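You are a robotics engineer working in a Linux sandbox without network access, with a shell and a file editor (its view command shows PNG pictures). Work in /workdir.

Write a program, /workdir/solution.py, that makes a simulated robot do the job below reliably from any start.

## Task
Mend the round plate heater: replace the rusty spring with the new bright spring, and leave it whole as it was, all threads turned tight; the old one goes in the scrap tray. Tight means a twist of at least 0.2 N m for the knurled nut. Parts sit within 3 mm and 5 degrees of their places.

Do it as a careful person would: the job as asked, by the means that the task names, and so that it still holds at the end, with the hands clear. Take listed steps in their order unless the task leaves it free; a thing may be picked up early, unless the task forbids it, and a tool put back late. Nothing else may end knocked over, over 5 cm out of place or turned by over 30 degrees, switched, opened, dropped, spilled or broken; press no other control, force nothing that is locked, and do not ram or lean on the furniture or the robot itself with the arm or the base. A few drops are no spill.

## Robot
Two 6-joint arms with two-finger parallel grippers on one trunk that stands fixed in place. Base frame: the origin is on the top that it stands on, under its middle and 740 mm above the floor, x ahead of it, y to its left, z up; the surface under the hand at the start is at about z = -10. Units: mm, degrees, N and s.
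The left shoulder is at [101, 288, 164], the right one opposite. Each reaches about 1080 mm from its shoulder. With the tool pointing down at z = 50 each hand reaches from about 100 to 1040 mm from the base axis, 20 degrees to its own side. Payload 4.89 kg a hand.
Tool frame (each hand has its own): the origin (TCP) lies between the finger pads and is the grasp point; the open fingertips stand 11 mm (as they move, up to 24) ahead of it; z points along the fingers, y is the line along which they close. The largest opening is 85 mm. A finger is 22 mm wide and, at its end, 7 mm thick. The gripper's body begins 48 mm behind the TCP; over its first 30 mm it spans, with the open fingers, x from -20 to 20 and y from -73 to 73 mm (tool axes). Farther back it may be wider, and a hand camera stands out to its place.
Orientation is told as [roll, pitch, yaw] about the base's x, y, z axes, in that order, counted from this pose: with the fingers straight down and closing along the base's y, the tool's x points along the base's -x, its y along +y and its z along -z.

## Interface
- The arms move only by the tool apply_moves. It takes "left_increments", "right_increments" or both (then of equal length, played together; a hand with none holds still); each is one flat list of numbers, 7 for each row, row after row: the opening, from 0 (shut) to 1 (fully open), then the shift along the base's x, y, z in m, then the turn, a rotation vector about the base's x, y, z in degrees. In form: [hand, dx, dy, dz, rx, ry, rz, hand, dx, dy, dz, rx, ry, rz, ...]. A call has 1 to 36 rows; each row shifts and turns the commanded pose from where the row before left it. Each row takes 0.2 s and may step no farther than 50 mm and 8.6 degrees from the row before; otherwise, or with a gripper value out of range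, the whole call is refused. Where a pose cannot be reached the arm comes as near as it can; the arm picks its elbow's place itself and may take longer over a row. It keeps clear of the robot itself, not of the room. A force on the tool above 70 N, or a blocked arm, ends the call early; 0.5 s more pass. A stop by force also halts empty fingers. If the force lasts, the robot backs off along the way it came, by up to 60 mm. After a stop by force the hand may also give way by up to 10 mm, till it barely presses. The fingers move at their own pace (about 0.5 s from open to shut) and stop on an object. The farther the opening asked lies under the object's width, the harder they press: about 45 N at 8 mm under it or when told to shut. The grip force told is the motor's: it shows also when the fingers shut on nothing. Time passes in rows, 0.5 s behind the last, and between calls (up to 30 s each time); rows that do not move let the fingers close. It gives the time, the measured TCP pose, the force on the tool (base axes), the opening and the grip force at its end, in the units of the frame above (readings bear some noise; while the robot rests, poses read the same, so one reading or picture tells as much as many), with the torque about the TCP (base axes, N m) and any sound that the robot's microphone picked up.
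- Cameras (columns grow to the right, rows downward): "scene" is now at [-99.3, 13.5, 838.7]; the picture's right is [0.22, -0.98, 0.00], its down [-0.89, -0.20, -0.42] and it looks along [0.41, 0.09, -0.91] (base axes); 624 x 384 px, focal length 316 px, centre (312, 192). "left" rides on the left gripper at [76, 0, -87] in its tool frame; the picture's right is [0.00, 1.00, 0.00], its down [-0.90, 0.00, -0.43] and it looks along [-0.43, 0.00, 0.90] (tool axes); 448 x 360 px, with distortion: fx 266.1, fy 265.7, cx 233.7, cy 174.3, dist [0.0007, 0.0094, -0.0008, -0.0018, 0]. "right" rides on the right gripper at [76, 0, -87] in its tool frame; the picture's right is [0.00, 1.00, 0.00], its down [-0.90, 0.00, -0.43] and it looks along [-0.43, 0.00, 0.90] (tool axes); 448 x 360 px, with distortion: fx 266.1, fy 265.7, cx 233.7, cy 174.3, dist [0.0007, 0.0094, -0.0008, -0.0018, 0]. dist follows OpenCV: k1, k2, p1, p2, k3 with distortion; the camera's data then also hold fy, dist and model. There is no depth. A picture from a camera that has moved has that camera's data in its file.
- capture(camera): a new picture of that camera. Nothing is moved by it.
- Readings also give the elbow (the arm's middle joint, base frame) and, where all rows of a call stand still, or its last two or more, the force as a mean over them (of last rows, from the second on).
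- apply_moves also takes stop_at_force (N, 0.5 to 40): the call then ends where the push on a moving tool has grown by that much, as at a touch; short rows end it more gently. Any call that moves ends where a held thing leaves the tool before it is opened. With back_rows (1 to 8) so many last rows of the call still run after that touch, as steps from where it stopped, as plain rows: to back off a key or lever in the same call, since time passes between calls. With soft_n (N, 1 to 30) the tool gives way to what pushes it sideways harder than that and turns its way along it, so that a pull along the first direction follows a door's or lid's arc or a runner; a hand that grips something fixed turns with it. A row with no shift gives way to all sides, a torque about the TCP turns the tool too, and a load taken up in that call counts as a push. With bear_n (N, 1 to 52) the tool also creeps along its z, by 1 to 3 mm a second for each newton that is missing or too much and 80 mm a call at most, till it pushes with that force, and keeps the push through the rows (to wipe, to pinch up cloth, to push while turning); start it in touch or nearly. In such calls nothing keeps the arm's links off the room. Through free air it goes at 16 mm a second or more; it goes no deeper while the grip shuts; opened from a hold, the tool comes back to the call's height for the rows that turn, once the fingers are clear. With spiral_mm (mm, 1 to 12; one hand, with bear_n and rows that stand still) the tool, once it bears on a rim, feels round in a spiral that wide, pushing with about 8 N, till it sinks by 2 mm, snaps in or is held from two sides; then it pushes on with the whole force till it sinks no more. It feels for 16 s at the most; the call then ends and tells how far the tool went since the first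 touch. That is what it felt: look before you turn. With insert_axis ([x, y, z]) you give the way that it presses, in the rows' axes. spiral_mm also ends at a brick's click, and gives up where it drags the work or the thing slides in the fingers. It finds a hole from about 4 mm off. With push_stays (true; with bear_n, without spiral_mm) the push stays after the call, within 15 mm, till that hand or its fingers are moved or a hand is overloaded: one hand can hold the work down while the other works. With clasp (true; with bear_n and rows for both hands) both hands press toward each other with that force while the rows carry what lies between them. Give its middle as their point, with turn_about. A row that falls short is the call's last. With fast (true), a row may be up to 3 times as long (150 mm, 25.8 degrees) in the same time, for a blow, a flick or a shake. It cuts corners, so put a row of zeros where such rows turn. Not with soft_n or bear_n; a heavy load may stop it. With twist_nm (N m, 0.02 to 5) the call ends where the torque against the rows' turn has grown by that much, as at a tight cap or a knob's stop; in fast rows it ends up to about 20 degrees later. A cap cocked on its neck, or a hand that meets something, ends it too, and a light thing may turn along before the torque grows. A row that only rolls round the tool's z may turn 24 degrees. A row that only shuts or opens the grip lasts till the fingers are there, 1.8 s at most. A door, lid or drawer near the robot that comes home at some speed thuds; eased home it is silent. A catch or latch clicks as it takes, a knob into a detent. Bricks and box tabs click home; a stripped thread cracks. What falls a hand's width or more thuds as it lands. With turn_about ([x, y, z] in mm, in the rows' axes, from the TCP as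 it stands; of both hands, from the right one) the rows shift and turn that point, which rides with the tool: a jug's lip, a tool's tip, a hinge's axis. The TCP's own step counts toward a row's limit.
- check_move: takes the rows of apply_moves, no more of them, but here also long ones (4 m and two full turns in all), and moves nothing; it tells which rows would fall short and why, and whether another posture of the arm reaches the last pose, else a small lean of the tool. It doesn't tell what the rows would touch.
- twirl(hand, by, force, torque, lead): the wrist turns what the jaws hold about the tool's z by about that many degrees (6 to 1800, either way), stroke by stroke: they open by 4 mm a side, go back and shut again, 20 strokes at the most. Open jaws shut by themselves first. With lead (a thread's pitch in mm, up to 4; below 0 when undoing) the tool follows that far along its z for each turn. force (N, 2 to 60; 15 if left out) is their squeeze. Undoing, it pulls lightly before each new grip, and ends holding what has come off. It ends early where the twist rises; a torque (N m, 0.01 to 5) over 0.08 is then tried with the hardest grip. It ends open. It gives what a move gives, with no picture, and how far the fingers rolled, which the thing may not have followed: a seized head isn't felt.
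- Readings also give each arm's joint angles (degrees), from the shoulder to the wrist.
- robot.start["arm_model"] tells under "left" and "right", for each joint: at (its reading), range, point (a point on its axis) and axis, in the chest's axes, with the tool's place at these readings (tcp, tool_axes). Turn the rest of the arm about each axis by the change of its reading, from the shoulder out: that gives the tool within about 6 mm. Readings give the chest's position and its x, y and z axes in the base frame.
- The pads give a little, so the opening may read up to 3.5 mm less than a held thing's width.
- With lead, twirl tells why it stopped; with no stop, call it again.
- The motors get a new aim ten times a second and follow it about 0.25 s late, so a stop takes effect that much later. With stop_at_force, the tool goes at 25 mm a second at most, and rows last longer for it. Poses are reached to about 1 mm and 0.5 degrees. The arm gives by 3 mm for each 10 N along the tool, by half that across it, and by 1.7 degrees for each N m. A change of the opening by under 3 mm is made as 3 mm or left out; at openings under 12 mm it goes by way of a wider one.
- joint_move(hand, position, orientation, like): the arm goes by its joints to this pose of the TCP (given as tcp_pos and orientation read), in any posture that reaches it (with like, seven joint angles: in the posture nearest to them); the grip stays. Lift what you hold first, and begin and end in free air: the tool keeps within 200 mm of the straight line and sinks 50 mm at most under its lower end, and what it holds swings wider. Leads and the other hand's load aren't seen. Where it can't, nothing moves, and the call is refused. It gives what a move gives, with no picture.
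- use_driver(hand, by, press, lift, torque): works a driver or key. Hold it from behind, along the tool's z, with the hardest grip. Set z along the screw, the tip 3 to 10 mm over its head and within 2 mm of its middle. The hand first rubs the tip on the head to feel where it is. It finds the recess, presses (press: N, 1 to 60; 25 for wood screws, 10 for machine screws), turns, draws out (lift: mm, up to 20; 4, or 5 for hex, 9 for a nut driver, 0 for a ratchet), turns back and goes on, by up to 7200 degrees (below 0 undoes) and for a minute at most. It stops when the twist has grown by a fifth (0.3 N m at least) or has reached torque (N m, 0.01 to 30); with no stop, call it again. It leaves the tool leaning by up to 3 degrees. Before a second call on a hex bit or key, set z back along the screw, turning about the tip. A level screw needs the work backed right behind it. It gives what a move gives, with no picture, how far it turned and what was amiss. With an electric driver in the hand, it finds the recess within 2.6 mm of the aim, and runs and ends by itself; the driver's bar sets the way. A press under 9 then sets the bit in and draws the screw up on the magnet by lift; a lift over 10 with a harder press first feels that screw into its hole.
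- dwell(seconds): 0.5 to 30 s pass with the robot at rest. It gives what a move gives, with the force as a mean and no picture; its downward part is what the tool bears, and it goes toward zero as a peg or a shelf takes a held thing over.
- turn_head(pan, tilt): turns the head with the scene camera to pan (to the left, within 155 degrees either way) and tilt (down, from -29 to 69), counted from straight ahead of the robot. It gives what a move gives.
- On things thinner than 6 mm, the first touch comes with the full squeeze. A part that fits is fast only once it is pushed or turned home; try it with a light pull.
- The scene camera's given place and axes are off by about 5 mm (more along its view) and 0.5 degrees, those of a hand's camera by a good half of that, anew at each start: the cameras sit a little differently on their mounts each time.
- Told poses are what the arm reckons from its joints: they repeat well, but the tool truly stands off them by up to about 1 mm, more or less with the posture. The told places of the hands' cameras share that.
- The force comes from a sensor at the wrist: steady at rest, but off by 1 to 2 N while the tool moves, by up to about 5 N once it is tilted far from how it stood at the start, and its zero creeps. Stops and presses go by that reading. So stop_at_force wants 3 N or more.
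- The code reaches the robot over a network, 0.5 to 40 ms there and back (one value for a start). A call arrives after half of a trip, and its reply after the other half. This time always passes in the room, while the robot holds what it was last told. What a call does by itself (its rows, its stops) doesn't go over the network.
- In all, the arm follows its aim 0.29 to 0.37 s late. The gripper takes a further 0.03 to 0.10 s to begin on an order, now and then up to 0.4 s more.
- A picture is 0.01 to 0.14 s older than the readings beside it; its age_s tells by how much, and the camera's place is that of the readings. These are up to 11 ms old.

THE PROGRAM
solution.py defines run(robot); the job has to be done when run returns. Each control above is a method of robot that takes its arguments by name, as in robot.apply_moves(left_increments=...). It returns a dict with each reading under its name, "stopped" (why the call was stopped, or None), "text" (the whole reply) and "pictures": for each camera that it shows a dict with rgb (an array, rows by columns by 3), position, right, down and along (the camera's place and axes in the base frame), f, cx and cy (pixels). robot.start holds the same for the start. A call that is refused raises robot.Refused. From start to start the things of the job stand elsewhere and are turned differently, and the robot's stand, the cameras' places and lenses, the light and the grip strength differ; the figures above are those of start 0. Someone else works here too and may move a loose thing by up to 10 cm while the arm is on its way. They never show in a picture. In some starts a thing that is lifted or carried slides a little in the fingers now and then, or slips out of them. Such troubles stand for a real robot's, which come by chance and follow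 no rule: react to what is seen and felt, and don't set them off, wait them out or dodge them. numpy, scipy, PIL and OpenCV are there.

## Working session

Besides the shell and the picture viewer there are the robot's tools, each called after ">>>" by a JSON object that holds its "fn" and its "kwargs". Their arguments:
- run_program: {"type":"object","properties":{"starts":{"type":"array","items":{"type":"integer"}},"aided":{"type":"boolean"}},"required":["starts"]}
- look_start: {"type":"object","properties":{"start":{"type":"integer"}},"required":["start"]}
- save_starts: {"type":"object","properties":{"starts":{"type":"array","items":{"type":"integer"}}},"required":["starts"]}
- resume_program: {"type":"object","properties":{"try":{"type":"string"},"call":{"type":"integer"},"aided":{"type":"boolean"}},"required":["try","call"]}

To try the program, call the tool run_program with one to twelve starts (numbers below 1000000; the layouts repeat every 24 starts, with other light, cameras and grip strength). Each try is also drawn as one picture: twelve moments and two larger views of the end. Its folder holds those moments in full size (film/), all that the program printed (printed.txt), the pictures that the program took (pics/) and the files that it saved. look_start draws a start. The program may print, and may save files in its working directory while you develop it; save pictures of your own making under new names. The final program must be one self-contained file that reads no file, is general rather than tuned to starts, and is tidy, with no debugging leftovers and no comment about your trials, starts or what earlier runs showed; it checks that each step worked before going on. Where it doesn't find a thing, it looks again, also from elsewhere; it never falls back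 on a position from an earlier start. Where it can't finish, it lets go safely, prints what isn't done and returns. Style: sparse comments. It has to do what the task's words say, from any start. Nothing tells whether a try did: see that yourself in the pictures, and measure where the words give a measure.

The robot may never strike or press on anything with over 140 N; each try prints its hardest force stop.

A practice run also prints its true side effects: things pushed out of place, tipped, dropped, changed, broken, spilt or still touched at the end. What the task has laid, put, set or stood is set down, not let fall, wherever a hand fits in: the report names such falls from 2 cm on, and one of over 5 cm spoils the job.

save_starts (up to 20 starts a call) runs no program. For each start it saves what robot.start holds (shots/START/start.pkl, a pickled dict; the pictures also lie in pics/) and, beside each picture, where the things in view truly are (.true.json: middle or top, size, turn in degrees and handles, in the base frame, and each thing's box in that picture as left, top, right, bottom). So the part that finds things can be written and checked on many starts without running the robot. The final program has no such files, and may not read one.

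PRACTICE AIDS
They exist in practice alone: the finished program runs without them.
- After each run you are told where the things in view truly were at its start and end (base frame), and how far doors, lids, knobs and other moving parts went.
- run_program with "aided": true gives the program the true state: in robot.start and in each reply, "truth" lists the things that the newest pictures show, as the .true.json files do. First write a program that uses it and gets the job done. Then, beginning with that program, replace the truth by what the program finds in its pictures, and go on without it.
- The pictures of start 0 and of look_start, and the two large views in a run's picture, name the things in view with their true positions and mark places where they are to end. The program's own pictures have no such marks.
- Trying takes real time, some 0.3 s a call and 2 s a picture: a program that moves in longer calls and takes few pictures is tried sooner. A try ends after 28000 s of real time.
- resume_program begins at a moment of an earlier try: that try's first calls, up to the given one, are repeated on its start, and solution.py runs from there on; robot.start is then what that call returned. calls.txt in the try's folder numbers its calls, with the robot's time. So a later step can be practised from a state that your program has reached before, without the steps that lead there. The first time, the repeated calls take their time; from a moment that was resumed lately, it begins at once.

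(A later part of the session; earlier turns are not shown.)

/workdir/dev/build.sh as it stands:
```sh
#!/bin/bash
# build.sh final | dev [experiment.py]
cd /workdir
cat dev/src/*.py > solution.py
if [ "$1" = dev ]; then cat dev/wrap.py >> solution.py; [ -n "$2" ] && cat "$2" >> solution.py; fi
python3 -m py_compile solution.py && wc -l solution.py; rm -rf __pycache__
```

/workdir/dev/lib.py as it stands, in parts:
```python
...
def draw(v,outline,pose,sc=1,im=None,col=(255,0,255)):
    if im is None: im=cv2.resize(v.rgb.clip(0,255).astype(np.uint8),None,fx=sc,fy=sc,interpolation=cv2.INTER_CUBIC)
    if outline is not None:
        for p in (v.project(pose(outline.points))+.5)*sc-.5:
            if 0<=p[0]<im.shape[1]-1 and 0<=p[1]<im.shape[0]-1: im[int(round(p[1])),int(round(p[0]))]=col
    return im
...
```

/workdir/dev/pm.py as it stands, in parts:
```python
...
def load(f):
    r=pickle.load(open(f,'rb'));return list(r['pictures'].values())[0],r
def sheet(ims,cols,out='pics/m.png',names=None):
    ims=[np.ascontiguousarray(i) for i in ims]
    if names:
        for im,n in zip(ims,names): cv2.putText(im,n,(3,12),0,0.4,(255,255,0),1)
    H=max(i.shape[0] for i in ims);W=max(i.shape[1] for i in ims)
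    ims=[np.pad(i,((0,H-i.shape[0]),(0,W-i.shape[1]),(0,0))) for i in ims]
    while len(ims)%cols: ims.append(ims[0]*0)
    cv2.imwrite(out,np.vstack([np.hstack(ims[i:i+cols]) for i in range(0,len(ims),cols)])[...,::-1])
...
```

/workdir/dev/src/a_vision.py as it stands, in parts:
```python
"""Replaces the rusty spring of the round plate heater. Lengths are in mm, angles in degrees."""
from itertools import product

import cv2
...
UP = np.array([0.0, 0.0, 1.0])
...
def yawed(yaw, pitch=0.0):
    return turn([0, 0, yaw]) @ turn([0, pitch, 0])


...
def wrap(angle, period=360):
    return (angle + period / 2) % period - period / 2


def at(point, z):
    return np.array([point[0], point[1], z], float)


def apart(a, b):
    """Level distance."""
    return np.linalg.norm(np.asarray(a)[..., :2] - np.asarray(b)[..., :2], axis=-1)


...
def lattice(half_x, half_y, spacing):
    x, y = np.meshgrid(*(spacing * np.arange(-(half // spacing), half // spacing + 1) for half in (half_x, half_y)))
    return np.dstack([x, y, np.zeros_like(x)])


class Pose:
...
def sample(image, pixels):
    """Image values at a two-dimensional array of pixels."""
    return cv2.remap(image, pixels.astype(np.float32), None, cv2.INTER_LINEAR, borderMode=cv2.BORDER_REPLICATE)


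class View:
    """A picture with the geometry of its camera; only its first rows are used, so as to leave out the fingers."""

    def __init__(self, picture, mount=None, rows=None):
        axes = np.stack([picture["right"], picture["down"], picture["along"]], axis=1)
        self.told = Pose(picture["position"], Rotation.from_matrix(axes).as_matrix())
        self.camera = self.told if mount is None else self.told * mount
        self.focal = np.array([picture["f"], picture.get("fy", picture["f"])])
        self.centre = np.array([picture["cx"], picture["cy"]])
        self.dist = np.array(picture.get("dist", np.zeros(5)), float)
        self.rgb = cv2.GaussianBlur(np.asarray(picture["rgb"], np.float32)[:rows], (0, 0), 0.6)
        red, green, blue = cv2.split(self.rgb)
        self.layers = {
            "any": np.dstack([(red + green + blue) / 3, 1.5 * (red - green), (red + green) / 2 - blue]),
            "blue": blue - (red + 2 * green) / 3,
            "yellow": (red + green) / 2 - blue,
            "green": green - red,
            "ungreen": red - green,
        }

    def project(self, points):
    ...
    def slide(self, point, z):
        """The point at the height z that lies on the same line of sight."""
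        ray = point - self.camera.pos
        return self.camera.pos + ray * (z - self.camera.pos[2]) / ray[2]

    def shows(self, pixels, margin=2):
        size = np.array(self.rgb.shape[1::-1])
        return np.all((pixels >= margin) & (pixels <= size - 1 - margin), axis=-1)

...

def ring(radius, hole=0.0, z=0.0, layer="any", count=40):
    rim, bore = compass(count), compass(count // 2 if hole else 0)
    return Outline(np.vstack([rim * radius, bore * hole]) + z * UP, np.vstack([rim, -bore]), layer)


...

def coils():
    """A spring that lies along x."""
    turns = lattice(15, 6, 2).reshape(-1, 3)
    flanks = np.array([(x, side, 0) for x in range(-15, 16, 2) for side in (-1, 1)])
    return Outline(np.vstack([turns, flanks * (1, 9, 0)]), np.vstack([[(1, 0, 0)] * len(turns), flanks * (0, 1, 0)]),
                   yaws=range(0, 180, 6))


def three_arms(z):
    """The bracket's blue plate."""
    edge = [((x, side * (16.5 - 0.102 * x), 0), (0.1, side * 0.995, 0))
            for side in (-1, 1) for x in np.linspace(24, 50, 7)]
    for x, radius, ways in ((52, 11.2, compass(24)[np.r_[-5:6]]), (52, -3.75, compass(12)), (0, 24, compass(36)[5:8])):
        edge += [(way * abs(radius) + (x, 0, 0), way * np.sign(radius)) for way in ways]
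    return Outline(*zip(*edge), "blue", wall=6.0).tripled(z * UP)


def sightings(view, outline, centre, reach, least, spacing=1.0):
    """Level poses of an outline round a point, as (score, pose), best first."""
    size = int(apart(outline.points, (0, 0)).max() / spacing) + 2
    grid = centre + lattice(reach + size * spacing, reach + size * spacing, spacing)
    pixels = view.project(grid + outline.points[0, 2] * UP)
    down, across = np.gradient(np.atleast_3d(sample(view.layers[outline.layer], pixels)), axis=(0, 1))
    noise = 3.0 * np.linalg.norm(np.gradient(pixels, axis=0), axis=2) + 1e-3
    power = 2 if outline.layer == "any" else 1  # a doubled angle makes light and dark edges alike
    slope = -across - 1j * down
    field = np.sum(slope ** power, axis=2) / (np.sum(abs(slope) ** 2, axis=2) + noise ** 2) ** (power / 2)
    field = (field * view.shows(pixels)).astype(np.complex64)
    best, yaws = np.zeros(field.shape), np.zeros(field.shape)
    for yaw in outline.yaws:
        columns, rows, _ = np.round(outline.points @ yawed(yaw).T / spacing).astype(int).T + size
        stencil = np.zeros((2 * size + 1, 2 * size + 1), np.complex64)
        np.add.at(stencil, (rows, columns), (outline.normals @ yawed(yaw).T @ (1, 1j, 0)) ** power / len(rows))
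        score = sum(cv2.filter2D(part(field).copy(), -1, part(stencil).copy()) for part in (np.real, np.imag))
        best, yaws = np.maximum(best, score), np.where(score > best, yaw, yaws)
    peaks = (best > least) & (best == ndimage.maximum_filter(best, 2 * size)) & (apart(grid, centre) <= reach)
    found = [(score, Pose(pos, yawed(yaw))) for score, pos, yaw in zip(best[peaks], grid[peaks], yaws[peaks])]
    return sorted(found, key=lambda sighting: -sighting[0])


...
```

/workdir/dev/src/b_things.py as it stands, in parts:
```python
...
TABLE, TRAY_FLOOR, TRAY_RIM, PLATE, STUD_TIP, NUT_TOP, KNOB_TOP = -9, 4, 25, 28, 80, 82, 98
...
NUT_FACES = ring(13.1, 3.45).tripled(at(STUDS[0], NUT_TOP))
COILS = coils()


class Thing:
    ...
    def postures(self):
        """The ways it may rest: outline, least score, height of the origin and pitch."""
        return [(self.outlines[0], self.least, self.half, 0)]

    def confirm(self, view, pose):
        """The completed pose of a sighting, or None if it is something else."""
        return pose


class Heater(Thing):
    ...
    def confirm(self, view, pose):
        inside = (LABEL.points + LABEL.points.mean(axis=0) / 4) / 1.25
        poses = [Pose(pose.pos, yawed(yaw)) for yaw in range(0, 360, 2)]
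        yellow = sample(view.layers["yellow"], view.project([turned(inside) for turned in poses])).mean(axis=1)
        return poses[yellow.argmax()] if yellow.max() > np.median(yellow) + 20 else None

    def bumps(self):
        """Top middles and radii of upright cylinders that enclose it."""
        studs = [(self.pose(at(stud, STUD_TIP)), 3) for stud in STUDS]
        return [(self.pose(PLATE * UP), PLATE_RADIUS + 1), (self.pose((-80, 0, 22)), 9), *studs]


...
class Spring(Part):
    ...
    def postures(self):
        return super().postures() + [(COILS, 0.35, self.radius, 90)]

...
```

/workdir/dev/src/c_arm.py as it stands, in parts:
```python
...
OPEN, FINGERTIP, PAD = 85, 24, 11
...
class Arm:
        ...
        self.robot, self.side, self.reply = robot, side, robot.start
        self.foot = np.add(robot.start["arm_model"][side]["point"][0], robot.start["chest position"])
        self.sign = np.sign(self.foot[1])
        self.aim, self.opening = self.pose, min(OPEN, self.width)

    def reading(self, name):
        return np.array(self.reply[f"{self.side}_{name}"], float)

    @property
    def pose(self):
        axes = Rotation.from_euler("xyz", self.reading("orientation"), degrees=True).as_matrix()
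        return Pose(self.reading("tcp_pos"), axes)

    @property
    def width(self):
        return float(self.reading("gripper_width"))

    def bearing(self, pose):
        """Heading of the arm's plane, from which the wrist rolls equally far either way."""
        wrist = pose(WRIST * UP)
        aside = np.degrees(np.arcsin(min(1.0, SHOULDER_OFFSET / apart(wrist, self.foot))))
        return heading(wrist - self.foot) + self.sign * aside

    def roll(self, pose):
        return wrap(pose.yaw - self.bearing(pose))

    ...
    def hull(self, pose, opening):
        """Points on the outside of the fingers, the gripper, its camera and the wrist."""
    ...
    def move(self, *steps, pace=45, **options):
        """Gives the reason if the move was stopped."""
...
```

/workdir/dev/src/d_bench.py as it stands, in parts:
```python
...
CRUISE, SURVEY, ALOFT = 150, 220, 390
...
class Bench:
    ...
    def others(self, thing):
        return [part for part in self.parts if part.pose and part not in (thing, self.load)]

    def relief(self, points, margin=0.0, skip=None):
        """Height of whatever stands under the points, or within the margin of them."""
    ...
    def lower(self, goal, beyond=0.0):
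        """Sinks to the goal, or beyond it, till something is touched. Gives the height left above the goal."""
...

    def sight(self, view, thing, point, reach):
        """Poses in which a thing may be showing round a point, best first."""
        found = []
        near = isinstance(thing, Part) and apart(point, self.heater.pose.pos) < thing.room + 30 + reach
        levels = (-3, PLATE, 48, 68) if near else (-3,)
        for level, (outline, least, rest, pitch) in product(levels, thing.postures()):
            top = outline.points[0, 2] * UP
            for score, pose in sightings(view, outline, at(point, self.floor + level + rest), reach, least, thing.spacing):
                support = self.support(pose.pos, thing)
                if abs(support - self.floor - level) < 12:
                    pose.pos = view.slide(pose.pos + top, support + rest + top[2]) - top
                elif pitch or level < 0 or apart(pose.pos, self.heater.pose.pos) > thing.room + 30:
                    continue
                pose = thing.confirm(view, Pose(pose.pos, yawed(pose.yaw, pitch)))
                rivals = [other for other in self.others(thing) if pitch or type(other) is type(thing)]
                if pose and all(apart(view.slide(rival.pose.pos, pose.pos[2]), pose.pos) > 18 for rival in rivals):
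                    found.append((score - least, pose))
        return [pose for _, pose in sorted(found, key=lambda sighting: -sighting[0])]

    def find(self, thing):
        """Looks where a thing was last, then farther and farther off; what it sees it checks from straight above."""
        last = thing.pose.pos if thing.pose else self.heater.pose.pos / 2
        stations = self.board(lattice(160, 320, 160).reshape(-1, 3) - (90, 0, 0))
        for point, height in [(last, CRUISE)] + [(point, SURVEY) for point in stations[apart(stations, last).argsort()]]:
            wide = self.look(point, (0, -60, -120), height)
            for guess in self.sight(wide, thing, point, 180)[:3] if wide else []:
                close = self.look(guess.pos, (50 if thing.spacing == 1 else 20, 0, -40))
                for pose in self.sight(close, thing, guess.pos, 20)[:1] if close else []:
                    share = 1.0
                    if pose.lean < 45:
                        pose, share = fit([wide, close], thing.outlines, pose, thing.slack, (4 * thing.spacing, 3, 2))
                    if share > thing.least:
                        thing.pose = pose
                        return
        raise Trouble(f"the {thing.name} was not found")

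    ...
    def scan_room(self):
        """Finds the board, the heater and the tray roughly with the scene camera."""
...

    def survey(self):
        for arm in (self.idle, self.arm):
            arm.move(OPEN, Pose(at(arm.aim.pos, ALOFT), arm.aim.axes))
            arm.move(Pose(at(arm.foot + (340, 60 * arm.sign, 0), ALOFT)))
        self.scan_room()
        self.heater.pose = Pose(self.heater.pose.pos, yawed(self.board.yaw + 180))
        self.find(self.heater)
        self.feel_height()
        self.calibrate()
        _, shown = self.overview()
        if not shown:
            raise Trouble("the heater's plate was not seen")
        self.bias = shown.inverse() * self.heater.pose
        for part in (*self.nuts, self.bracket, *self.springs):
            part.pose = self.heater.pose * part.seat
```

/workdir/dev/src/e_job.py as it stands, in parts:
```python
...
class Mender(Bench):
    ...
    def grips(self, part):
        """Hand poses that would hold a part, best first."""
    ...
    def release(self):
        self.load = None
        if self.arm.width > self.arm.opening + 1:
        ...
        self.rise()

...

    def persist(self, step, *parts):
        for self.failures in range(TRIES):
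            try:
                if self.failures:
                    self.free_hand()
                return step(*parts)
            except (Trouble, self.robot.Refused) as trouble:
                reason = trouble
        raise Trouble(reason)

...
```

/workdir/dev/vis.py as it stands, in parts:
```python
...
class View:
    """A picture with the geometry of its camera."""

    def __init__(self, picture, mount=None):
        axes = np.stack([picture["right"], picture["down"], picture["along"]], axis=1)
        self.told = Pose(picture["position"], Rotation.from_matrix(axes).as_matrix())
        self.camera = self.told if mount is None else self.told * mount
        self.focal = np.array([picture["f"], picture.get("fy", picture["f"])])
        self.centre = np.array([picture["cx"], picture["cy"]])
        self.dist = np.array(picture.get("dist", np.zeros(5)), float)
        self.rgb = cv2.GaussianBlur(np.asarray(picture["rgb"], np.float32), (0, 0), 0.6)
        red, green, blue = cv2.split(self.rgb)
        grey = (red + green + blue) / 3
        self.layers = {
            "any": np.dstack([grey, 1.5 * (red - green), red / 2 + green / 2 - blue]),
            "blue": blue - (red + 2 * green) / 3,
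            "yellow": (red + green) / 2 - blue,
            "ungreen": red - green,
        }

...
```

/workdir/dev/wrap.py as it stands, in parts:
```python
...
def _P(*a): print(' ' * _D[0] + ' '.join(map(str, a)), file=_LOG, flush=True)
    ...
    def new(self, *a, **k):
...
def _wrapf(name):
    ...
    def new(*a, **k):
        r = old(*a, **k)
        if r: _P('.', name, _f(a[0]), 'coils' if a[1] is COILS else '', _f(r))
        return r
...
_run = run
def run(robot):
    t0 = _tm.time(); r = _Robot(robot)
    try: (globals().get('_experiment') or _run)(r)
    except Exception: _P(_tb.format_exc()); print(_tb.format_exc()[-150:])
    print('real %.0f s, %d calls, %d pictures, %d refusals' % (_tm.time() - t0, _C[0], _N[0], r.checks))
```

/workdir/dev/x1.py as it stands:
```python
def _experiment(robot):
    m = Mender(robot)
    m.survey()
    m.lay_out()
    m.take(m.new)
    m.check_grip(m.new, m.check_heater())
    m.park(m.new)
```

```bash
cd /workdir && cat > dev/t10.py <<'E'
from t9 import *
def stripes(view,pose,hx=12):
    patch=lattice(hx,5,1)
    grey=sample(view.layers['any'],view.project(Pose(pose.pos+6*UP,yawed(pose.yaw))(patch)))[...,0]
    detail=grey-ndimage.gaussian_filter1d(grey,3,axis=1)
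    wave=detail@np.exp(2j*np.pi*patch[0,:,0]/6.2)/patch.shape[1]
    return np.mean(abs(wave))*2**.5/np.sqrt(np.mean(detail**2)+9)
for f,v,c,y in D:
    S=sightings(v,COILS,c,15,0.2)
    if not S: print(f,'none');continue
    e=(S[0][1].pos-c)@yawed(y+90);ray=c-v.camera.pos
    print(f[5:-4],'%.2f'%S[0][0],e[:2].round(1),wrap(S[0][1].yaw-y-90,180).__round__(),'obl',(ray@yawed(y+90)/ray[2])[:2].round(1),'%.2f %.2f'%(stripes(v,S[0][1]),stripes(v,S[0][1],15)))
out=[]
for f in sorted(glob.glob('runs/013_start*/v0[12]*.pkl')+glob.glob('runs/012_start*/v01[03].pkl')):
    p,r=load(f);m=r.get('mount');v=View(p,m and Pose(*m));h=Pose(*r['hand']).pos
    T=[t['centre'] for t in r['truth'] if t['name']=='bright spring' and t['tilt']>45]
    S=[(stripes(v,x[1]),stripes(v,x[1],15)) for z in (3,37,57) for x in sightings(v,COILS,at(h,z),180,.28) if not T or apart(v.slide(x[1].pos,0),T[0])>20]
    if S: out.append('%.2f/%.2f'%tuple(np.max(S,axis=0)))
print(*out)
E
python3 dev/t10.py
```

```text
runs/008_start11/p0.pkl none
runs/008_start11/p1.pkl none
runs/008_start12/p0.pkl none
008_start12/p1 0.45 [-6.7 -2.2] -2 obl [-1.  -0.4] 0.82 0.76
runs/008_start12/p2.pkl none
012_start11/v006 0.33 [-2.2 -3.6] 2 obl [ 1.  -0.3] 0.83 0.64
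012_start11/v011 0.48 [ 5.3 -0.7] -4 obl [-0.3 -0.2] 0.74 0.77
012_start11/v012 0.44 [5.1 0.2] 2 obl [-0.3 -0.3] 0.75 0.76
012_start12/v009 0.40 [-1.6 -2.3] -2 obl [-1.2 -0.3] 0.65 0.64
012_start12/v011 0.57 [-3.3  1.4] 10 obl [-0.1  0.7] 0.89 0.88
012_start12/v012 0.51 [-8.2  0.6] 10 obl [-0.3  0.8] 0.81 0.77
012_start12/v013 0.53 [-6.1 -0.1] 10 obl [0.  0.1] 0.92 0.85
012_start20/v009 0.36 [-3.9 -1.3] -7 obl [-1.  -0.4] 0.78 0.65
012_start20/v013 0.51 [3.  0.3] -7 obl [ 0.3 -0.2] 0.92 0.86
012_start2036/v008 0.45 [-13.2   1.9] -1 obl [-0.8 -0.5] 0.54 0.50
012_start2036/v009 0.41 [ 0.1 -1. ] -7 obl [-1.  -0.3] 0.76 0.69
012_start2036/v013 0.59 [-4.2  1.6] -1 obl [ 0.1 -0.1] 0.90 0.88
runs/013_start11/v006.pkl none
013_start11/v011 0.46 [10.4 -0.5] -4 obl [-0.3 -0.2] 0.71 0.68
013_start11/v012 0.48 [ 3.4 -1.2] 2 obl [-0.3 -0.3] 0.87 0.72
013_start11/v014 0.47 [ 2.2 -0.5] -4 obl [-0.1  0. ] 0.86 0.68
0.64/0.57 0.48/0.49 0.60/0.53 0.41/0.31 0.59/0.47 0.44/0.44 0.64/0.56 0.48/0.39 0.64/0.57 0.55/0.54 0.62/0.54 0.47/0.47 0.61/0.55 0.45/0.39 0.63/0.56 0.50/0.46 0.64/0.57 0.53/0.51 0.66/0.55 0.50/0.44 0.64/0.54 0.72/0.61 0.60/0.47 0.46/0.35 0.67/0.63 0.67/0.58 0.52/0.44 0.53/0.44 0.46/0.42 0.51/0.43 0.50/0.43 0.46/0.38 0.48/0.39 0.51/0.43 0.55/0.41 0.50/0.43 0.57/0.47 0.38/0.32 0.43/0.35 0.41/0.34 0.78/0.70 0.47/0.38
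```

```bash
cd /workdir && cat > dev/t10.py <<'E'
from t9 import *
def gab(v,centre,reach,pitch=6.2,hx=14,hy=6,sig=2,slant=0,noise=3):
    size=20
    grid=centre+lattice(reach+size,reach+size,1)
    pixels=v.project(grid+6*UP)
    g=sample(v.layers['any'],pixels)[...,0].copy()
    d=(g-cv2.GaussianBlur(g,(0,0),sig))*v.shows(pixels)
    d=(d/np.hypot(d,noise)).astype(np.float32)
    best=np.zeros(g.shape);yaws=best.copy()
    for yaw in range(0,180,6):
        x,y,_=np.moveaxis(lattice(size,size,1)@yawed(yaw),2,0)
        w=((abs(x)<hx)&(abs(y)<hy)).astype(np.float32);w/=w.sum()
        ph=2*np.pi*(x+slant*y)/pitch
        sc=np.hypot(*(cv2.filter2D(d,-1,w*f(ph)) for f in (np.cos,np.sin)))
        yaws=np.where(sc>best,yaw,yaws);best=np.maximum(best,sc)
    peaks=(best>.1)&(best==ndimage.maximum_filter(best,2*size))
    return sorted([(s,Pose(p,yawed(y))) for s,p,y in zip(best[peaks],grid[peaks],yaws[peaks])],key=lambda x:-x[0])
F=[]
for f in sorted(glob.glob('runs/013_start*/v0[12]*.pkl')+glob.glob('runs/012_start*/v013.pkl'))[::2]:
    p,r=load(f);m=r.get('mount');v=View(p,m and Pose(*m));h=Pose(*r['hand']).pos
    F.append((v,h,[t['centre'] for t in r['truth'] if t['name']=='bright spring']))
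near=[d for d in D if abs((d[2]-d[1].camera.pos)[:2]).max()<100]
far=[d for d in D if not abs((d[2]-d[1].camera.pos)[:2]).max()<100]
for k in [dict(),dict(hx=17),dict(hx=17,slant=.12),dict(hx=17,slant=-.12),dict(hx=17,hy=8,slant=.12),dict(hx=17,hy=8,slant=.12,noise=8),dict(hx=15,hy=8,slant=.12,noise=8),dict(hx=15,hy=8,slant=.12,noise=5,sig=1.5)]:
    R=[]
    for f,v,c,y in near:
        S=gab(v,c,10,**k);e=(S[0][1].pos-c)@yawed(y+90);R.append((S[0][0],e[0],e[1],wrap(S[0][1].yaw-y-90,180)))
    R=np.array(R)
    fa=[gab(v,c,10,**k)[0][0] for f,v,c,y in far]
    fl=[[s for s,p in gab(v,at(h,3),180,**k) if all(apart(v.slide(np.array(t),9),p.pos)>20 for t in T)][0] for v,h,T in F]
    print(k,'\n  score',R[:,0],'along',R[:,1].round(),'across',R[:,2].round(),'yaw',R[:,3],'\n  far',np.sort(fa)[[0,1,3,6]],'false',np.sort(fl)[[-1,-2,-4,-8]])
E
python3 dev/t10.py
```

```text
{} 
  score [0.57 0.54 0.6  0.59 0.58 0.53 0.56 0.56] along [-0. -1. -3.  0. -4. -1. -1. -1.] across [-2. -1.  0.  0.  2. -1. -1. -0.] yaw [ 2.  2. 10.  5.  5.  2.  2.  8.] 
  far [0.39 0.4  0.42 0.47] false [0.42 0.38 0.32 0.28]
{'hx': 17} 
  score [0.49 0.48 0.55 0.56 0.55 0.45 0.49 0.5 ] along [ 0. -2. -4. -3. -4.  0. -3. -3.] across [-1.  0.  1. -0.  2. -1. -1.  0.] yaw [ 2.  2. 10.  5.  5.  2.  2.  8.] 
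  far [0.3  0.34 0.37 0.41] false [0.4  0.36 0.27 0.24]
{'hx': 17, 'slant': 0.12} 
  score [0.5  0.49 0.55 0.53 0.56 0.46 0.51 0.5 ] along [-2. -2. -4. -3. -4. -2. -3. -3.] across [-0.  0.  3. -1. -0.  0. -1.  1.] yaw [-4. -4. -2.  5.  5. -4. -4.  2.] 
  far [0.32 0.32 0.35 0.4 ] false [0.4  0.35 0.28 0.24]
{'hx': 17, 'slant': -0.12} 
  score [0.53 0.48 0.54 0.53 0.51 0.48 0.51 0.51] along [ 1.  1. -4. -3. -3.  1.  1. -3.] across [-1. -1.  3.  2.  2. -1. -1. -1.] yaw [14. 14. 10.  5. 11. 14. 14. 14.] 
  far [0.31 0.36 0.37 0.4 ] false [0.4  0.35 0.28 0.25]
{'hx': 17, 'hy': 8, 'slant': 0.12} 
  score [0.43 0.44 0.51 0.47 0.52 0.4  0.45 0.47] along [-2. -3. -2. -3. -4. -3. -3. -1.] across [-0. -2.  2. -1. -0. -1. -2.  2.] yaw [-4. -4. -2.  5.  5. -4. -4.  2.] 
  far [0.25 0.27 0.27 0.33] false [0.35 0.31 0.26 0.23]
{'hx': 17, 'hy': 8, 'slant': 0.12, 'noise': 8} 
  score [0.38 0.39 0.47 0.44 0.5  0.35 0.41 0.43] along [-3. -3. -2. -3. -4. -3. -3. -3.] across [-2. -2.  2. -1. -0. -2. -2.  1.] yaw [-4. -4. -2.  5.  5. -4. -4.  2.] 
  far [0.22 0.23 0.26 0.28] false [0.26 0.26 0.21 0.18]
{'hx': 15, 'hy': 8, 'slant': 0.12, 'noise': 8} 
  score [0.42 0.42 0.51 0.46 0.53 0.38 0.44 0.47] along [-1. -0. -2. -1. -2. -1. -3. -4.] across [-1. -2.  2. -0. -0. -1. -3. -1.] yaw [-4. -4.  4. -1.  5. -4. -4.  2.] 
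  far [0.24 0.26 0.28 0.32] false [0.28 0.28 0.23 0.2 ]
{'hx': 15, 'hy': 8, 'slant': 0.12, 'noise': 5, 'sig': 1.5} 
  score [0.43 0.42 0.52 0.46 0.52 0.38 0.44 0.47] along [-1. -0. -2. -1. -2. -1. -3. -4.] across [-1. -2.  2. -0. -0. -1. -3. -1.] yaw [-4. -4.  4. -1.  5. -4. -4.  2.] 
  far [0.28 0.28 0.28 0.33] false [0.32 0.3  0.24 0.23]
```

```bash
cd /workdir && python3 - <<'E'
import re
def sub(f,a,b,n=1):
    s=open(f).read(); assert s.count(a)>=1,(f,a); open(f,'w').write(s.replace(a,b))
A='dev/src/a_vision.py';B='dev/src/b_things.py';D='dev/src/d_bench.py';E='dev/src/e_job.py'
sub(A,'''    """A picture with the geometry of its camera; only its first rows are used, so as to leave out the fingers."""

    def __init__(self, picture, mount=None, rows=None):''','''    """A picture with the geometry of its camera."""

    def __init__(self, picture, mount=None):''')
sub(A,'np.float32)[:rows], (0, 0), 0.6)','np.float32), (0, 0), 0.6)')
s=open(A).read()
i=s.index('def coils():');j=s.index('def three_arms')
s=s[:i]+s[j:]
i=s.index('def ring(');
s=s[:i-1]+'''    def correlate(self, field, values, yaw, spacing):
        """Matches complex values at the points with a complex field, everywhere in it."""
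        cells = np.round(self.points @ yawed(yaw).T / spacing).astype(int)[:, :2]
        size = abs(cells).max()
        stencil = np.zeros((2 * size + 1, 2 * size + 1), complex)
        np.add.at(stencil, (cells[:, 1] + size, cells[:, 0] + size), values / len(cells))
        return sum(cv2.filter2D(np.float32(part(field)), -1, np.float32(part(stencil))) for part in (np.real, np.imag))

    def scores(self, view, pixels, spacing):
        """Yields for each yaw how well the edges match, on a level grid that shows at the given pixels."""
        down, across = np.gradient(np.atleast_3d(sample(view.layers[self.layer], pixels)), axis=(0, 1))
        noise = 3.0 * np.linalg.norm(np.gradient(pixels, axis=0), axis=2) + 1e-3
        power = 2 if self.layer == "any" else 1  # a doubled angle makes light and dark edges alike
        slope = -across - 1j * down
        field = np.sum(slope ** power, axis=2) / (np.sum(abs(slope) ** 2, axis=2) + noise ** 2) ** (power / 2)
        field *= view.shows(pixels)
        for yaw in self.yaws:
            yield self.correlate(field, (self.normals @ yawed(yaw).T @ (1, 1j, 0)) ** power, yaw, spacing)


class Coils(Outline):
    """The stripes on the upper side of a spring that lies along x."""

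    def __init__(self):
        super().__init__(lattice(13.5, 5.5, 0.5).reshape(-1, 3) + 6 * UP, [], yaws=range(0, 180, 6))

    def scores(self, view, pixels, spacing):
        grey = sample(view.rgb, pixels).mean(axis=2)
        detail = (grey - cv2.GaussianBlur(grey, (0, 0), 2 / spacing)) * view.shows(pixels)
        detail /= np.hypot(detail, 6)
        wave = np.exp(2j * np.pi * self.points @ (1, 0.12, 0) / 6.2)
        for yaw in self.yaws:
            yield np.hypot(*(self.correlate(detail, wave * phase, yaw, spacing) for phase in (1, 1j)))


'''+s[i:]
i=s.index('    down, across = np.gradient(np.atleast_3d(sample(view.layers[outline.layer]');j=s.index('        best, yaws = np.maximum')
s=s[:i]+'''    best, yaws = 0.0, 0
    for yaw, score in zip(outline.yaws, outline.scores(view, pixels, spacing)):
'''+s[j:]
open(A,'w').write(s)
sub(B,'COILS = coils()\n','')
sub(B,'[(COILS, 0.35, self.radius, 90)]','[(Coils(), 0.36, self.radius, 90)]')
sub(D,'def sight(self, view, thing, point, reach):','def sight(self, view, thing, point, reach, rigour=1.0):')
sub(D,'''            top = outline.points[0, 2] * UP
            for score, pose in sightings(view, outline, at(point, self.floor + level + rest), reach, least, thing.spacing):''','''            top, centre = outline.points[0, 2] * UP, at(point, self.floor + level + rest)
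            for score, pose in sightings(view, outline, centre, reach, rigour * least, thing.spacing):''')
sub(D,'self.sight(wide, thing, point, 180)[:3]','self.sight(wide, thing, point, 180, 0.85)[:3]')
sub('dev/wrap.py',"'coils' if a[1] is COILS else ''","'coils' if isinstance(a[1], Coils) else ''")
E
cat > dev/t11.py <<'E'
from lib import *
class R:
    class Refused(Exception): pass
    start=pickle.load(open('shots/0/start.pkl','rb'))
def M(f):
    p,r=load(f);m=Mender(R());P=lambda x:x and Pose(*x)
    m.mount,m.board,m.heater.pose,m.tray.pose=P(r['mount']),P(r['board']),P(r['heater']),P(r['tray'])
    for a,b in zip(m.parts,r['parts']): a.pose=P(b)
    return m,View(p,m.mount),r
if __name__=='__main__':
  for f in sorted(glob.glob('runs/013_start*/v0[12]*.pkl')+glob.glob('runs/012_start*/v013.pkl')):
    m,v,r=M(f);t=time.time()
    if not m.nuts[0].pose: continue
    S=m.sight(v,m.new,r['hand'][0],180,.85)
    T=[t for t in r['truth'] if t['name']=='bright spring' and t['centre'][2]<m.floor+30]
    print(f[5:-4],'%.1fs'%(time.time()-t),[(t['centre'],t['yaw']+90,t['tilt']) for t in T],*['%s %d %d'%(p.pos.round(),p.yaw,p.lean) for p in S])
E
python3 dev/t11.py
```

```text
012_start1/v013 2.8s [([117.0, 67.0, 10.0], 108.0, 0)] [118.  67.   9.] 0 0 [303.  29.  86.] 0 0
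012_start11/v013 2.9s [([143.0, 177.0, 0.0], -14.0, 90)] [312.  44.  83.] 0 0 [141. 171.  -0.] 168 90
012_start12/v013 2.7s [([152.0, -22.0, 4.0], 170.0, 90)] [158. -25.   3.] 168 90 [352.  41.  87.] 0 0
012_start18/v013 2.8s [([234.0, 56.0, 24.0], 89.0, 0)] [235.  56.  24.] 0 0 [220.  48.  24.] 0 0 [281.  31.  92.] 0 0
012_start20/v013 2.8s [([181.0, 27.0, 0.0], 175.0, 90)] [184.  27.  -0.] 174 90 [363.  30.  44.] 0 0
012_start2036/v013 2.8s [([81.0, 38.0, 1.0], 175.0, 90)] [84. 36.  1.] 174 90 [258.  41.  85.] 0 0
012_start22/v013 2.8s [([123.0, -15.0, 24.0], 203.0, 0)] [122. -15.  23.] 0 0 [267.  44.  91.] 0 0
012_start480014/v013 2.8s [([71.0, 91.0, 16.0], 14.0, 0)] [70. 91. 16.] 0 0 [280.  85.  93.] 0 0 [231.  65.  93.] 0 0 [313.  12.  93.] 0 0
012_start6/v013 2.8s [([98.0, -14.0, 24.0], 58.0, 0)] [ 99. -14.  24.] 0 0 [237.   2.  92.] 0 0 [284.  23.  52.] 0 0
012_start9/v013 2.8s [([81.0, 222.0, 13.0], 86.0, 0)]
013_start11/v011 2.8s [([143.0, 177.0, 0.0], -14.0, 90)] [141. 176.  -0.] 162 90 [-28.  14.  -0.] 96 90
013_start11/v012 2.8s [([143.0, 177.0, 0.0], -14.0, 90)] [141. 176.  -0.] 162 90 [-29.  11.  -0.] 90 90
013_start11/v013 2.8s [([143.0, 177.0, 0.0], -14.0, 90)] [311.  44.  83.] 0 0
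013_start11/v014 2.6s [([143.0, 177.0, 0.0], -14.0, 90)] [141. 178.  -0.] 168 90 [313.  56.  83.] 0 0
013_start9/v011 2.7s [([81.0, 222.0, 13.0], 86.0, 0)]
013_start9/v012 2.8s [([81.0, 222.0, 13.0], 86.0, 0)]
013_start9/v013 2.8s [([81.0, 222.0, 13.0], 86.0, 0)]
013_start9/v014 2.9s [([81.0, 222.0, 13.0], 86.0, 0)]
013_start9/v015 2.9s [([81.0, 222.0, 13.0], 86.0, 0)]
013_start9/v016 2.9s [([81.0, 222.0, 13.0], 86.0, 0)]
013_start9/v017 2.8s [([81.0, 222.0, 13.0], 86.0, 0)] [347.  16.  49.] 0 0 [303. 117.  69.] 0 0 [312. 115.  49.] 0 0
013_start9/v018 2.8s [([81.0, 222.0, 13.0], 86.0, 0)]
013_start9/v019 2.8s [([81.0, 222.0, 13.0], 86.0, 0)]
013_start9/v020 2.8s [([81.0, 222.0, 13.0], 86.0, 0)]
013_start9/v021 2.8s [([81.0, 222.0, 13.0], 86.0, 0)] [ 80. 222.  12.] 0 0 [-19.  12.   6.] 90 90 [ 6. 13.  6.] 72 90
013_start9/v022 2.9s [([81.0, 222.0, 13.0], 86.0, 0)] [ 81. 222.  12.] 0 0
013_start9/v023 0.7s [([81.0, 222.0, 13.0], 86.0, 0)] [ 80. 222.  12.] 0 0
013_start9/v024 2.9s [([81.0, 222.0, 13.0], 86.0, 0)] [283.  31.  89.] 0 0 [343.  84.  89.] 0 0 [302. 124.  49.] 0 0
013_start9/v025 2.9s [([81.0, 222.0, 13.0], 86.0, 0)] [282.  28.  89.] 0 0 [226. -56.  25.] 0 0 [267.  42.  69.] 0 0 [251.  56.  89.] 0 0
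013_start9/v026 2.8s [([81.0, 222.0, 13.0], 86.0, 0)] [ 80. 223.  12.] 0 0
```

```bash
cd /workdir && cat > dev/ed.py <<'E'
A,B,C,D,E=('/workdir/dev/src/%s.py'%n for n in('a_vision','b_things','c_arm','d_bench','e_job'))
W='/workdir/dev/wrap.py'
def sub(f,a,b):
    s=open(f).read(); assert s.count(a)==1,(f,a,s.count(a)); open(f,'w').write(s.replace(a,b))
def between(f,a,b,new):
    s=open(f).read(); i=s.index(a); j=s.index(b,i+1) if b else len(s); open(f,'w').write(s[:i]+new+s[j:])
E
cd dev && python3 - <<'X'
from ed import *
between(D,'    def sight(','    def find(','''    def sight(self, view, thing, point, reach, rigour=1.0):
        """Poses in which a thing may be showing round a point, best first. A part may be perched on the heater."""
        found = []
        areas = [(point, reach, -3)]
        if isinstance(thing, Part):
            areas += [(self.heater.pose.pos, thing.room + 30, level) for level in (PLATE, 48, 68)]
        rivals = [other for other in self.others(thing) if type(thing) in (Spring, type(other))]
        for (middle, radius, level), (outline, least, rest, pitch) in product(areas, thing.postures()):
            top, centre = outline.points[0, 2] * UP, at(middle, self.floor + level + rest)
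            for score, pose in sightings(view, outline, centre, radius, rigour * least, thing.spacing):
                support = self.support(pose.pos, thing)
                if abs(support - self.floor - level) < 12:
                    pose.pos = view.slide(pose.pos + top, support + rest + top[2]) - top
                elif pitch or level < 0:
                    continue
                pose = apart(pose.pos, point) < reach and thing.confirm(view, Pose(pose.pos, yawed(pose.yaw, pitch)))
                if pose and all(apart(view.slide(rival.top, pose.pos[2] + top[2]), pose.pos) > 18 for rival in rivals):
                    found.append((score - least, pose))
        return [pose for _, pose in sorted(found, key=lambda sighting: -sighting[0])]

''')
sub(B,'''    def bumps(self):
        if self.lying:
            return [(self.pose(end * self.half * UP) + self.radius * UP, self.radius + 2) for end in (-0.5, 0.5)]
        return [(self.pose(self.half * UP), self.radius)]''','''    @property
    def top(self):
        return self.pose.pos + (self.radius if self.lying else self.half) * UP

    def bumps(self):
        if self.lying:
            return [(self.top + end * self.half * self.pose.axes[:, 2], self.radius + 2) for end in (-0.5, 0.5)]
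        return [(self.top, self.radius)]''')
sub(D,'''    def survey(self):
        for arm in (self.idle, self.arm):
            arm.move(OPEN, Pose(at(arm.aim.pos, ALOFT), arm.aim.axes))
            arm.move(Pose(at(arm.foot + (340, 60 * arm.sign, 0), ALOFT)))
        self.scan_room()''','''    def stand_back(self):
        for arm in (self.idle, self.arm):
            arm.move(Pose(at(arm.aim.pos, ALOFT), arm.aim.axes), OPEN)
            arm.move(Pose(at(arm.foot + (340, 60 * arm.sign, 0), ALOFT)))

    def survey(self):
        self.stand_back()
        self.scan_room()''')
between(E,'def run(robot):',None,'''def run(robot):
    mender = Mender(robot)
    steps = mender.steps()
    try:
        while steps:
            mender.persist(*steps[0][1:])
            steps.pop(0)
    except Trouble as trouble:
        print(f"Stopped because {trouble}. Not done: {'; '.join(step[0] for step in steps)}.")
    for step in (mender.free_hand, mender.let_go, mender.stand_back):
        with suppress(Trouble, robot.Refused):
            step()
''')
sub(E,'''    def persist(''','''    def let_go(self):
        """The last resort: sets what is still held on whatever is below it."""
        if self.load:
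            self.lower(Pose(at(self.arm.aim.pos, self.floor + TABLE), self.arm.aim.axes))
            self.release()

    def persist(''')
sub(A,'from itertools import product\n','from contextlib import suppress\nfrom itertools import product\n')
sub(W,'''        if r: _P('.', name''','''        if r and (name == 'fit' or a[3] < 30 or r[0][0] > a[4] / .85): _P('.', name''')
X
cd .. && python3 dev/t11.py | head -12 && dev/build.sh dev dev/x1.py
```

```text
012_start1/v013 1.2s [([117.0, 67.0, 10.0], 108.0, 0)] [118.  67.   9.] 0 0
012_start11/v013 1.2s [([143.0, 177.0, 0.0], -14.0, 90)] [141. 171.  -0.] 168 90
012_start12/v013 1.2s [([152.0, -22.0, 4.0], 170.0, 90)] [158. -25.   3.] 168 90 [333.  33.  67.] 0 0
012_start18/v013 1.2s [([234.0, 56.0, 24.0], 89.0, 0)] [235.  56.  24.] 0 0 [220.  48.  24.] 0 0
012_start20/v013 1.2s [([181.0, 27.0, 0.0], 175.0, 90)] [184.  27.  -0.] 174 90 [363.  30.  44.] 0 0
012_start2036/v013 1.2s [([81.0, 38.0, 1.0], 175.0, 90)] [84. 36.  1.] 174 90 [237.  46.  65.] 0 0
012_start22/v013 1.2s [([123.0, -15.0, 24.0], 203.0, 0)] [122. -15.  23.] 0 0
012_start480014/v013 1.2s [([71.0, 91.0, 16.0], 14.0, 0)] [70. 91. 16.] 0 0 [231.  65.  93.] 0 0
012_start6/v013 1.2s [([98.0, -14.0, 24.0], 58.0, 0)] [ 99. -14.  24.] 0 0 [284.  23.  52.] 0 0
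012_start9/v013 1.2s [([81.0, 222.0, 13.0], 86.0, 0)]
013_start11/v011 1.2s [([143.0, 177.0, 0.0], -14.0, 90)] [141. 176.  -0.] 162 90 [-28.  14.  -0.] 96 90
013_start11/v012 1.2s [([143.0, 177.0, 0.0], -14.0, 90)] [141. 176.  -0.] 162 90 [-29.  11.  -0.] 90 90
1079 solution.py
```

>>> {"fn": "run_program", "kwargs": {"starts": [11], "aided": true}}

```text
start 11: the program ran to its end; ended at 213 s after 147 calls; force stops 0; side effects: none; picture: runs/014_start11/film.png
truly, at the start (base frame, mm): round plate heater middle [348.0, 88.0, 40.0], turned -128.0 degrees; bright spring middle [143.0, 177.0, 0.0], turned -104.0 degrees; spring bracket middle [333.0, 99.0, 79.0], turned -128.0 degrees; knurled nut middle [303.0, 123.0, 74.0], turned -128.0 degrees; knurled nut middle [337.0, 39.0, 74.0], turned -128.0 degrees; knurled nut middle [392.0, 111.0, 74.0], turned -128.0 degrees; scrap tray top [111.0, 95.0, 0.0], turned -106.0 degrees; leaflet middle [602.0, 26.0, 123.0], turned -102.0 degrees; green project board middle [318.0, 70.0, 2.0], turned -103.0 degrees
truly, at the end (base frame, mm): round plate heater middle [348.0, 88.0, 40.0], turned -128.0 degrees; bright spring middle [237.0, 152.0, 9.0], turned -108.0 degrees; bright spring middle [337.0, 39.0, 44.0], turned -128.0 degrees; bright spring middle [392.0, 111.0, 44.0], turned -128.0 degrees; spring bracket middle [333.0, 99.0, 79.0], turned -128.0 degrees; knurled nut middle [303.0, 123.0, 74.0], turned -128.0 degrees; knurled nut middle [337.0, 39.0, 74.0], turned -128.0 degrees; knurled nut middle [392.0, 111.0, 74.0], turned -128.0 degrees; rusty spring middle [303.0, 123.0, 44.0], turned -128.0 degrees; scrap tray top [111.0, 95.0, 0.0], turned -106.0 degrees;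 green project board middle [318.0, 70.0, 2.0], turned -103.0 degrees; scrap tray middle [110.0, 95.0, 8.0], turned -106.0 degrees; leaflet middle [602.0, 26.0, 123.0], turned -102.0 degrees
solution.py", line 947, in lay_out
    raise Trouble("the new spring does not stay upright")
<run_path>.Trouble: the new spring does not stay upright

real 264 s, 147 calls, 27 pictures, 8 refusals
```

```bash
cd /workdir && sed -n '/find new/,$p' runs/014_start11/log.txt | cut -c1-190 | head -70
```

```text
 > find new spring
  m#44 t51 (172.0 45.4 149.4|-37.9) 85 -> (171.9 45.7 149.3|-38.1) F [-0.7 -0.4 -0.2] T-0.01 w85.1 
  . sightings v13 coils [[0.37,(310.0 44.8 56.7|174.0)]]
  . sightings v13  [[0.57,(311.0 43.8 83.4|0.0)]]
  m#47 t54 (349.4 15.1 149.4|-37.9) 85 -> (349.7 15.7 149.4|-38.1) F [-0.4 0.2 0.7] T0.00 w85.1 
  m#50 t57 (230.0 89.5 219.4|-37.9) 85 -> (229.8 90.1 219.4|-38.2) F [0.5 0.1 0.0] T0.00 w85.1 
  . sightings v15  [[0.77,(403.0 41.5 12.4|0.0)],[0.53,(338.0 36.5 12.4|0.0)],[0.50,(348.0 141.5 12.4|0.0)]]
  . sightings v15  [[0.60,(377.0 51.8 43.4|0.0)],[0.49,(318.0 49.8 43.4|0.0)]]
  . sightings v15  [[0.59,(323.0 46.8 83.4|0.0)]]
  m#53 t61 (416.4 21.1 149.4|-37.9) 85 -> (416.0 21.1 149.3|-38.1) F [-0.4 -0.2 0.2] T0.00 w85.1 
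  m#56 t63 (352.4 111.1 149.4|-37.9) 85 -> (351.8 110.6 149.4|-38.1) F [0.3 -0.4 0.0] T-0.01 w85.1 
  m#59 t65 (357.4 19.1 149.4|-37.9) 85 -> (357.1 19.1 149.1|-38.2) F [0.1 -0.2 0.0] T-0.01 w85.1 
  m#62 t68 (195.5 -66.8 219.4|-37.9) 85 -> (195.0 -66.8 219.5|-38.1) F [0.2 0.0 0.0] T-0.01 w85.1 
  m#65 t72 (73.8 124.0 219.4|-37.9) 85 -> (73.8 124.1 219.0|-38.1) F [-0.4 -0.6 -0.4] T0.00 w85.1 
  . sightings v20 coils [[0.45,(140.8 176.0 5.7|162.0)],[0.33,(-14.2 13.0 5.7|96.0)],[0.33,(11.8 13.0 5.7|72.0)]]
  . sightings v20  [[0.61,(341.0 37.8 63.4|0.0)],[0.48,(281.0 60.8 63.4|0.0)]]
  . sightings v20  [[0.76,(312.0 48.8 83.4|0.0)]]
  m#68 t75 (182.8 145.4 149.4|-37.9) 85 -> (182.3 145.4 149.1|-38.2) F [-0.3 -0.5 0.5] T0.01 w85.1 
  . sightings v21 coils [[0.52,(140.4 177.1 5.7|162.0)]]
 < find  (140.9 176.8 -0.3|162.0 L90.0) true [143.0, 177.0, 0.0] -104.0/90
 > lift new spring
  m#73 t82 (140.9 176.8 149.4|162.0) 34.50 -> (140.2 176.7 149.1|161.9) F [0.8 -0.8 -0.3] T0.00 w34.3 
  > lower (140.9 176.8 16.4|162.0)
   m#74 t88 (140.9 176.8 24.4|162.0) pace=5 stop=4 -> (140.7 176.8 24.8|161.9) F [-0.2 -0.3 0.6] T0.00 w34.3 
   m#75 t89 (140.9 176.8 16.4|162.0) pace=2 stop=4 -> (141.1 176.7 18.2|161.9) F [0.1 -0.6 0.4] T-0.01 w34.3 
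  < lower 1.80 
  m#76 t90 0 -> (141.1 176.7 18.2|161.9) F [0.3 -0.2 0.3] T-0.01 w18.8 
  m#77 t93 (140.9 176.8 55.2|162.0) pace=5 stop=10 -> (140.6 177.0 55.3|161.9) F [0.2 -0.3 -0.4] T-0.01 w18.8 
  m#78 t94 (140.9 176.8 149.4|162.0) pace=25 -> (140.1 177.2 148.8|161.9) F [-0.1 -0.4 -0.8] T-0.01 w18.8 
 < lift  (139.9 177.2 130.3|162.0 L89.9) grip (0.2 0.0 -18.6|0.1 L89.9)
 > park new spring
  > set_down new spring [235.6 151.7 -0.6]
   m#80 t96 (140.9 176.8 149.4|162.0) (235.8 151.7 149.4|162.0) -> (236.2 151.6 148.9|161.9) F [-0.7 0.4 -0.1] T0.00 w18.8 
   > lower (235.8 151.7 27.2|162.0)
    m#81 t101 (235.8 151.7 35.2|162.0) pace=5 stop=4 -> (235.8 151.7 34.6|161.9) F [0.0 -0.4 0.5] T-0.01 w18.8 
    m#82 t103 (235.8 151.7 15.2|162.0) pace=2 stop=4 -> (235.8 151.5 27.2|161.9) F [-0.2 -0.5 0.5] T-0.02 w18.8 row 7 the force on the tool changed by as much as was asked; the comma
   < lower 0.00 
   m#83 t104 30.80 -> (235.8 151.5 27.1|161.9) F [-0.4 -0.2 0.5] T-0.01 w30.4 
   m#84 t106 (235.8 151.7 149.4|162.0) pace=25 -> (235.9 152.1 149.2|161.9) F [0.2 -0.3 -0.2] T-0.03 w30.4 
  < set_down  (235.6 151.5 8.7|162.0 L90.0)
 < park  (235.6 151.5 8.7|162.0 L90.0)
 > find new spring
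  m#86 t109 (235.6 151.5 149.4|-37.9) 85 -> (235.7 152.1 149.5|-37.7) F [-0.1 -0.2 0.0] T-0.02 w85.1 
  . sightings v22 coils [[0.51,(236.6 149.5 5.7|162.0)]]
  . sightings v22 coils [[0.37,(316.0 57.8 56.7|144.0)]]
  . sightings v22  [[0.62,(318.0 56.8 83.4|0.0)]]
  m#89 t111 (275.2 119.4 149.4|-37.9) 85 -> (275.0 118.9 149.0|-37.7) F [-0.2 -0.2 -0.2] T-0.02 w85.1 
  . sightings v23 coils [[0.55,(235.8 152.1 5.7|162.0)]]
 < find  (235.5 152.3 8.7|162.0 L90.0) true [237.0, 151.0, 9.0] -108.0/90
 > lift new spring
  m#94 t118 (235.5 152.3 149.4|162.0) 34.50 -> (235.2 152.6 149.2|162.3) F [0.3 -0.1 0.4] T0.00 w34.6 
  > lower (235.5 152.3 25.4|162.0)
   m#95 t124 (235.5 152.3 33.4|162.0) pace=5 stop=4 -> (235.3 152.2 33.2|162.3) F [-0.1 -0.3 0.6] T0.01 w34.6 
   m#96 t125 (235.5 152.3 25.4|162.0) pace=2 stop=4 -> (235.6 152.2 25.3|162.3) F [-0.6 0.0 0.5] T0.00 w34.6 
  < lower -0.10 
  m#97 t126 0 -> (235.6 152.2 25.3|162.3) F [0.3 0.0 0.3] T0.00 w18.8 
  m#98 t129 (235.5 152.3 62.4|162.0) pace=5 stop=10 -> (235.4 152.2 62.1|162.3) F [0.2 -0.5 -0.7] T-0.01 w18.8 
  m#99 t130 (235.5 152.3 149.4|162.0) pace=25 -> (235.3 152.3 149.5|162.3) F [-0.3 0.0 -0.6] T-0.02 w18.8 
 < lift  (235.1 152.3 132.9|162.0 L90.0) grip (0.2 0.0 -16.6|-0.3 L89.9)
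 > park new spring
  > set_down new spring [235.6 151.7 -0.6]
   m#101 t131 (235.5 152.3 149.4|162.0) (235.7 151.7 149.4|162.0) -> (235.3 152.2 149.3|162.3) F [0.0 0.0 -0.5] T-0.02 w18.8 
   > lower (235.7 151.7 25.3|162.0)
    m#102 t137 (235.7 151.7 33.3|162.0) pace=5 stop=4 -> (235.7 151.7 33.0|162.3) F [0.0 0.1 0.0] T0.00 w18.8 
    m#103 t139 (235.7 151.7 13.3|162.0) pace=2 stop=4 -> (235.8 151.5 25.1|162.3) F [-0.3 -0.2 0.3] T-0.01 w18.8 row 7 the force on the tool changed by as much as was asked; the comma
   < lower -0.20 
   m#104 t140 30.80 -> (235.8 151.5 25.1|162.3) F [-0.5 -0.1 0.1] T-0.01 w30.4 
   m#105 t142 (235.7 151.7 149.4|162.0) pace=25 -> (235.2 151.7 149.8|162.3) F [-0.7 -0.4 0.2] T-0.03 w30.4 
  < set_down  (235.6 151.5 8.5|162.0 L90.0)
 < park  (235.6 151.5 8.5|162.0 L90.0)
```

```bash
cd /workdir && cat > dev/t12.py <<'E'
from t11 import *
m,v,r=M('runs/014_start11/v023.pkl')
m.new.pose=Pose([235.5,152.3,8.7],yawed(162,90))
for g in m.grips(m.new):
    h=m.arm.hull(g,34.5);d=h[:,2]-m.relief(h,3,m.new)
    print(g.pos,round(g.yaw),round(g.lean),round(m.arm.roll(g)),d.min().round(1),h[d.argmin()])
E
python3 dev/t12.py; sed -n '90,95p' runs/014_start11/calls.txt | cut -c1-400
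```

```text
[244.53 149.37  27.85] 162 25 -170 -43.7 [342.49 105.13  53.73]
[226.47 155.23  27.85] -18 25 22 2.0 [221.31 138.77   1.45]
[235.5  152.3   25.45] 162 0 -166 2.0 [251.29 165.31   1.45]
[235.5  152.3   25.45] -18 0 14 2.0 [219.71 139.29   1.45]
[227.47 154.91  27.76] 162 20 -160 2.0 [230.77 171.97   1.45]
[243.53 149.69  27.76] -18 20 11 2.0 [240.23 132.63   1.45]
[224.6  155.84  27.42] 162 35 -153 2.0 [234.46 170.78   1.45]
[246.4  148.76  27.42] -18 35 9 -12.1 [300.95 131.04  69.33]
[220.49 157.18  21.56] 162 65 -136 -20.3 [-13.44 273.35 -29.92]
[250.51 147.42  21.56] -18 65 8 -69.8 [336.7  102.51  27.57]
90 111.5 s capture
91 112.1 s check_move
92 112.1 s check_move
93 112.2 s check_move
94 118.1 s apply_moves
95 123.6 s apply_moves
```

```bash
cd /workdir && cat > dev/t12.py <<'E'
from t11 import *
m,v,r=M('runs/014_start11/v015.pkl')
im=None
for p in [(403,41.5,12.4),(338,36.5,12.4),(348,141.5,12.4),(377,51.8,43.4),(318,49.8,43.4),(323,46.8,83.4)]: im=draw(v,Spring.outlines[0],Pose(p),2,im)
sheet([im],1);print(m.arm.foot,v.camera.pos)
E
python3 dev/t12.py
```

```text
[ 59.9 420.  164. ] [167.79 134.69 308.23]
```

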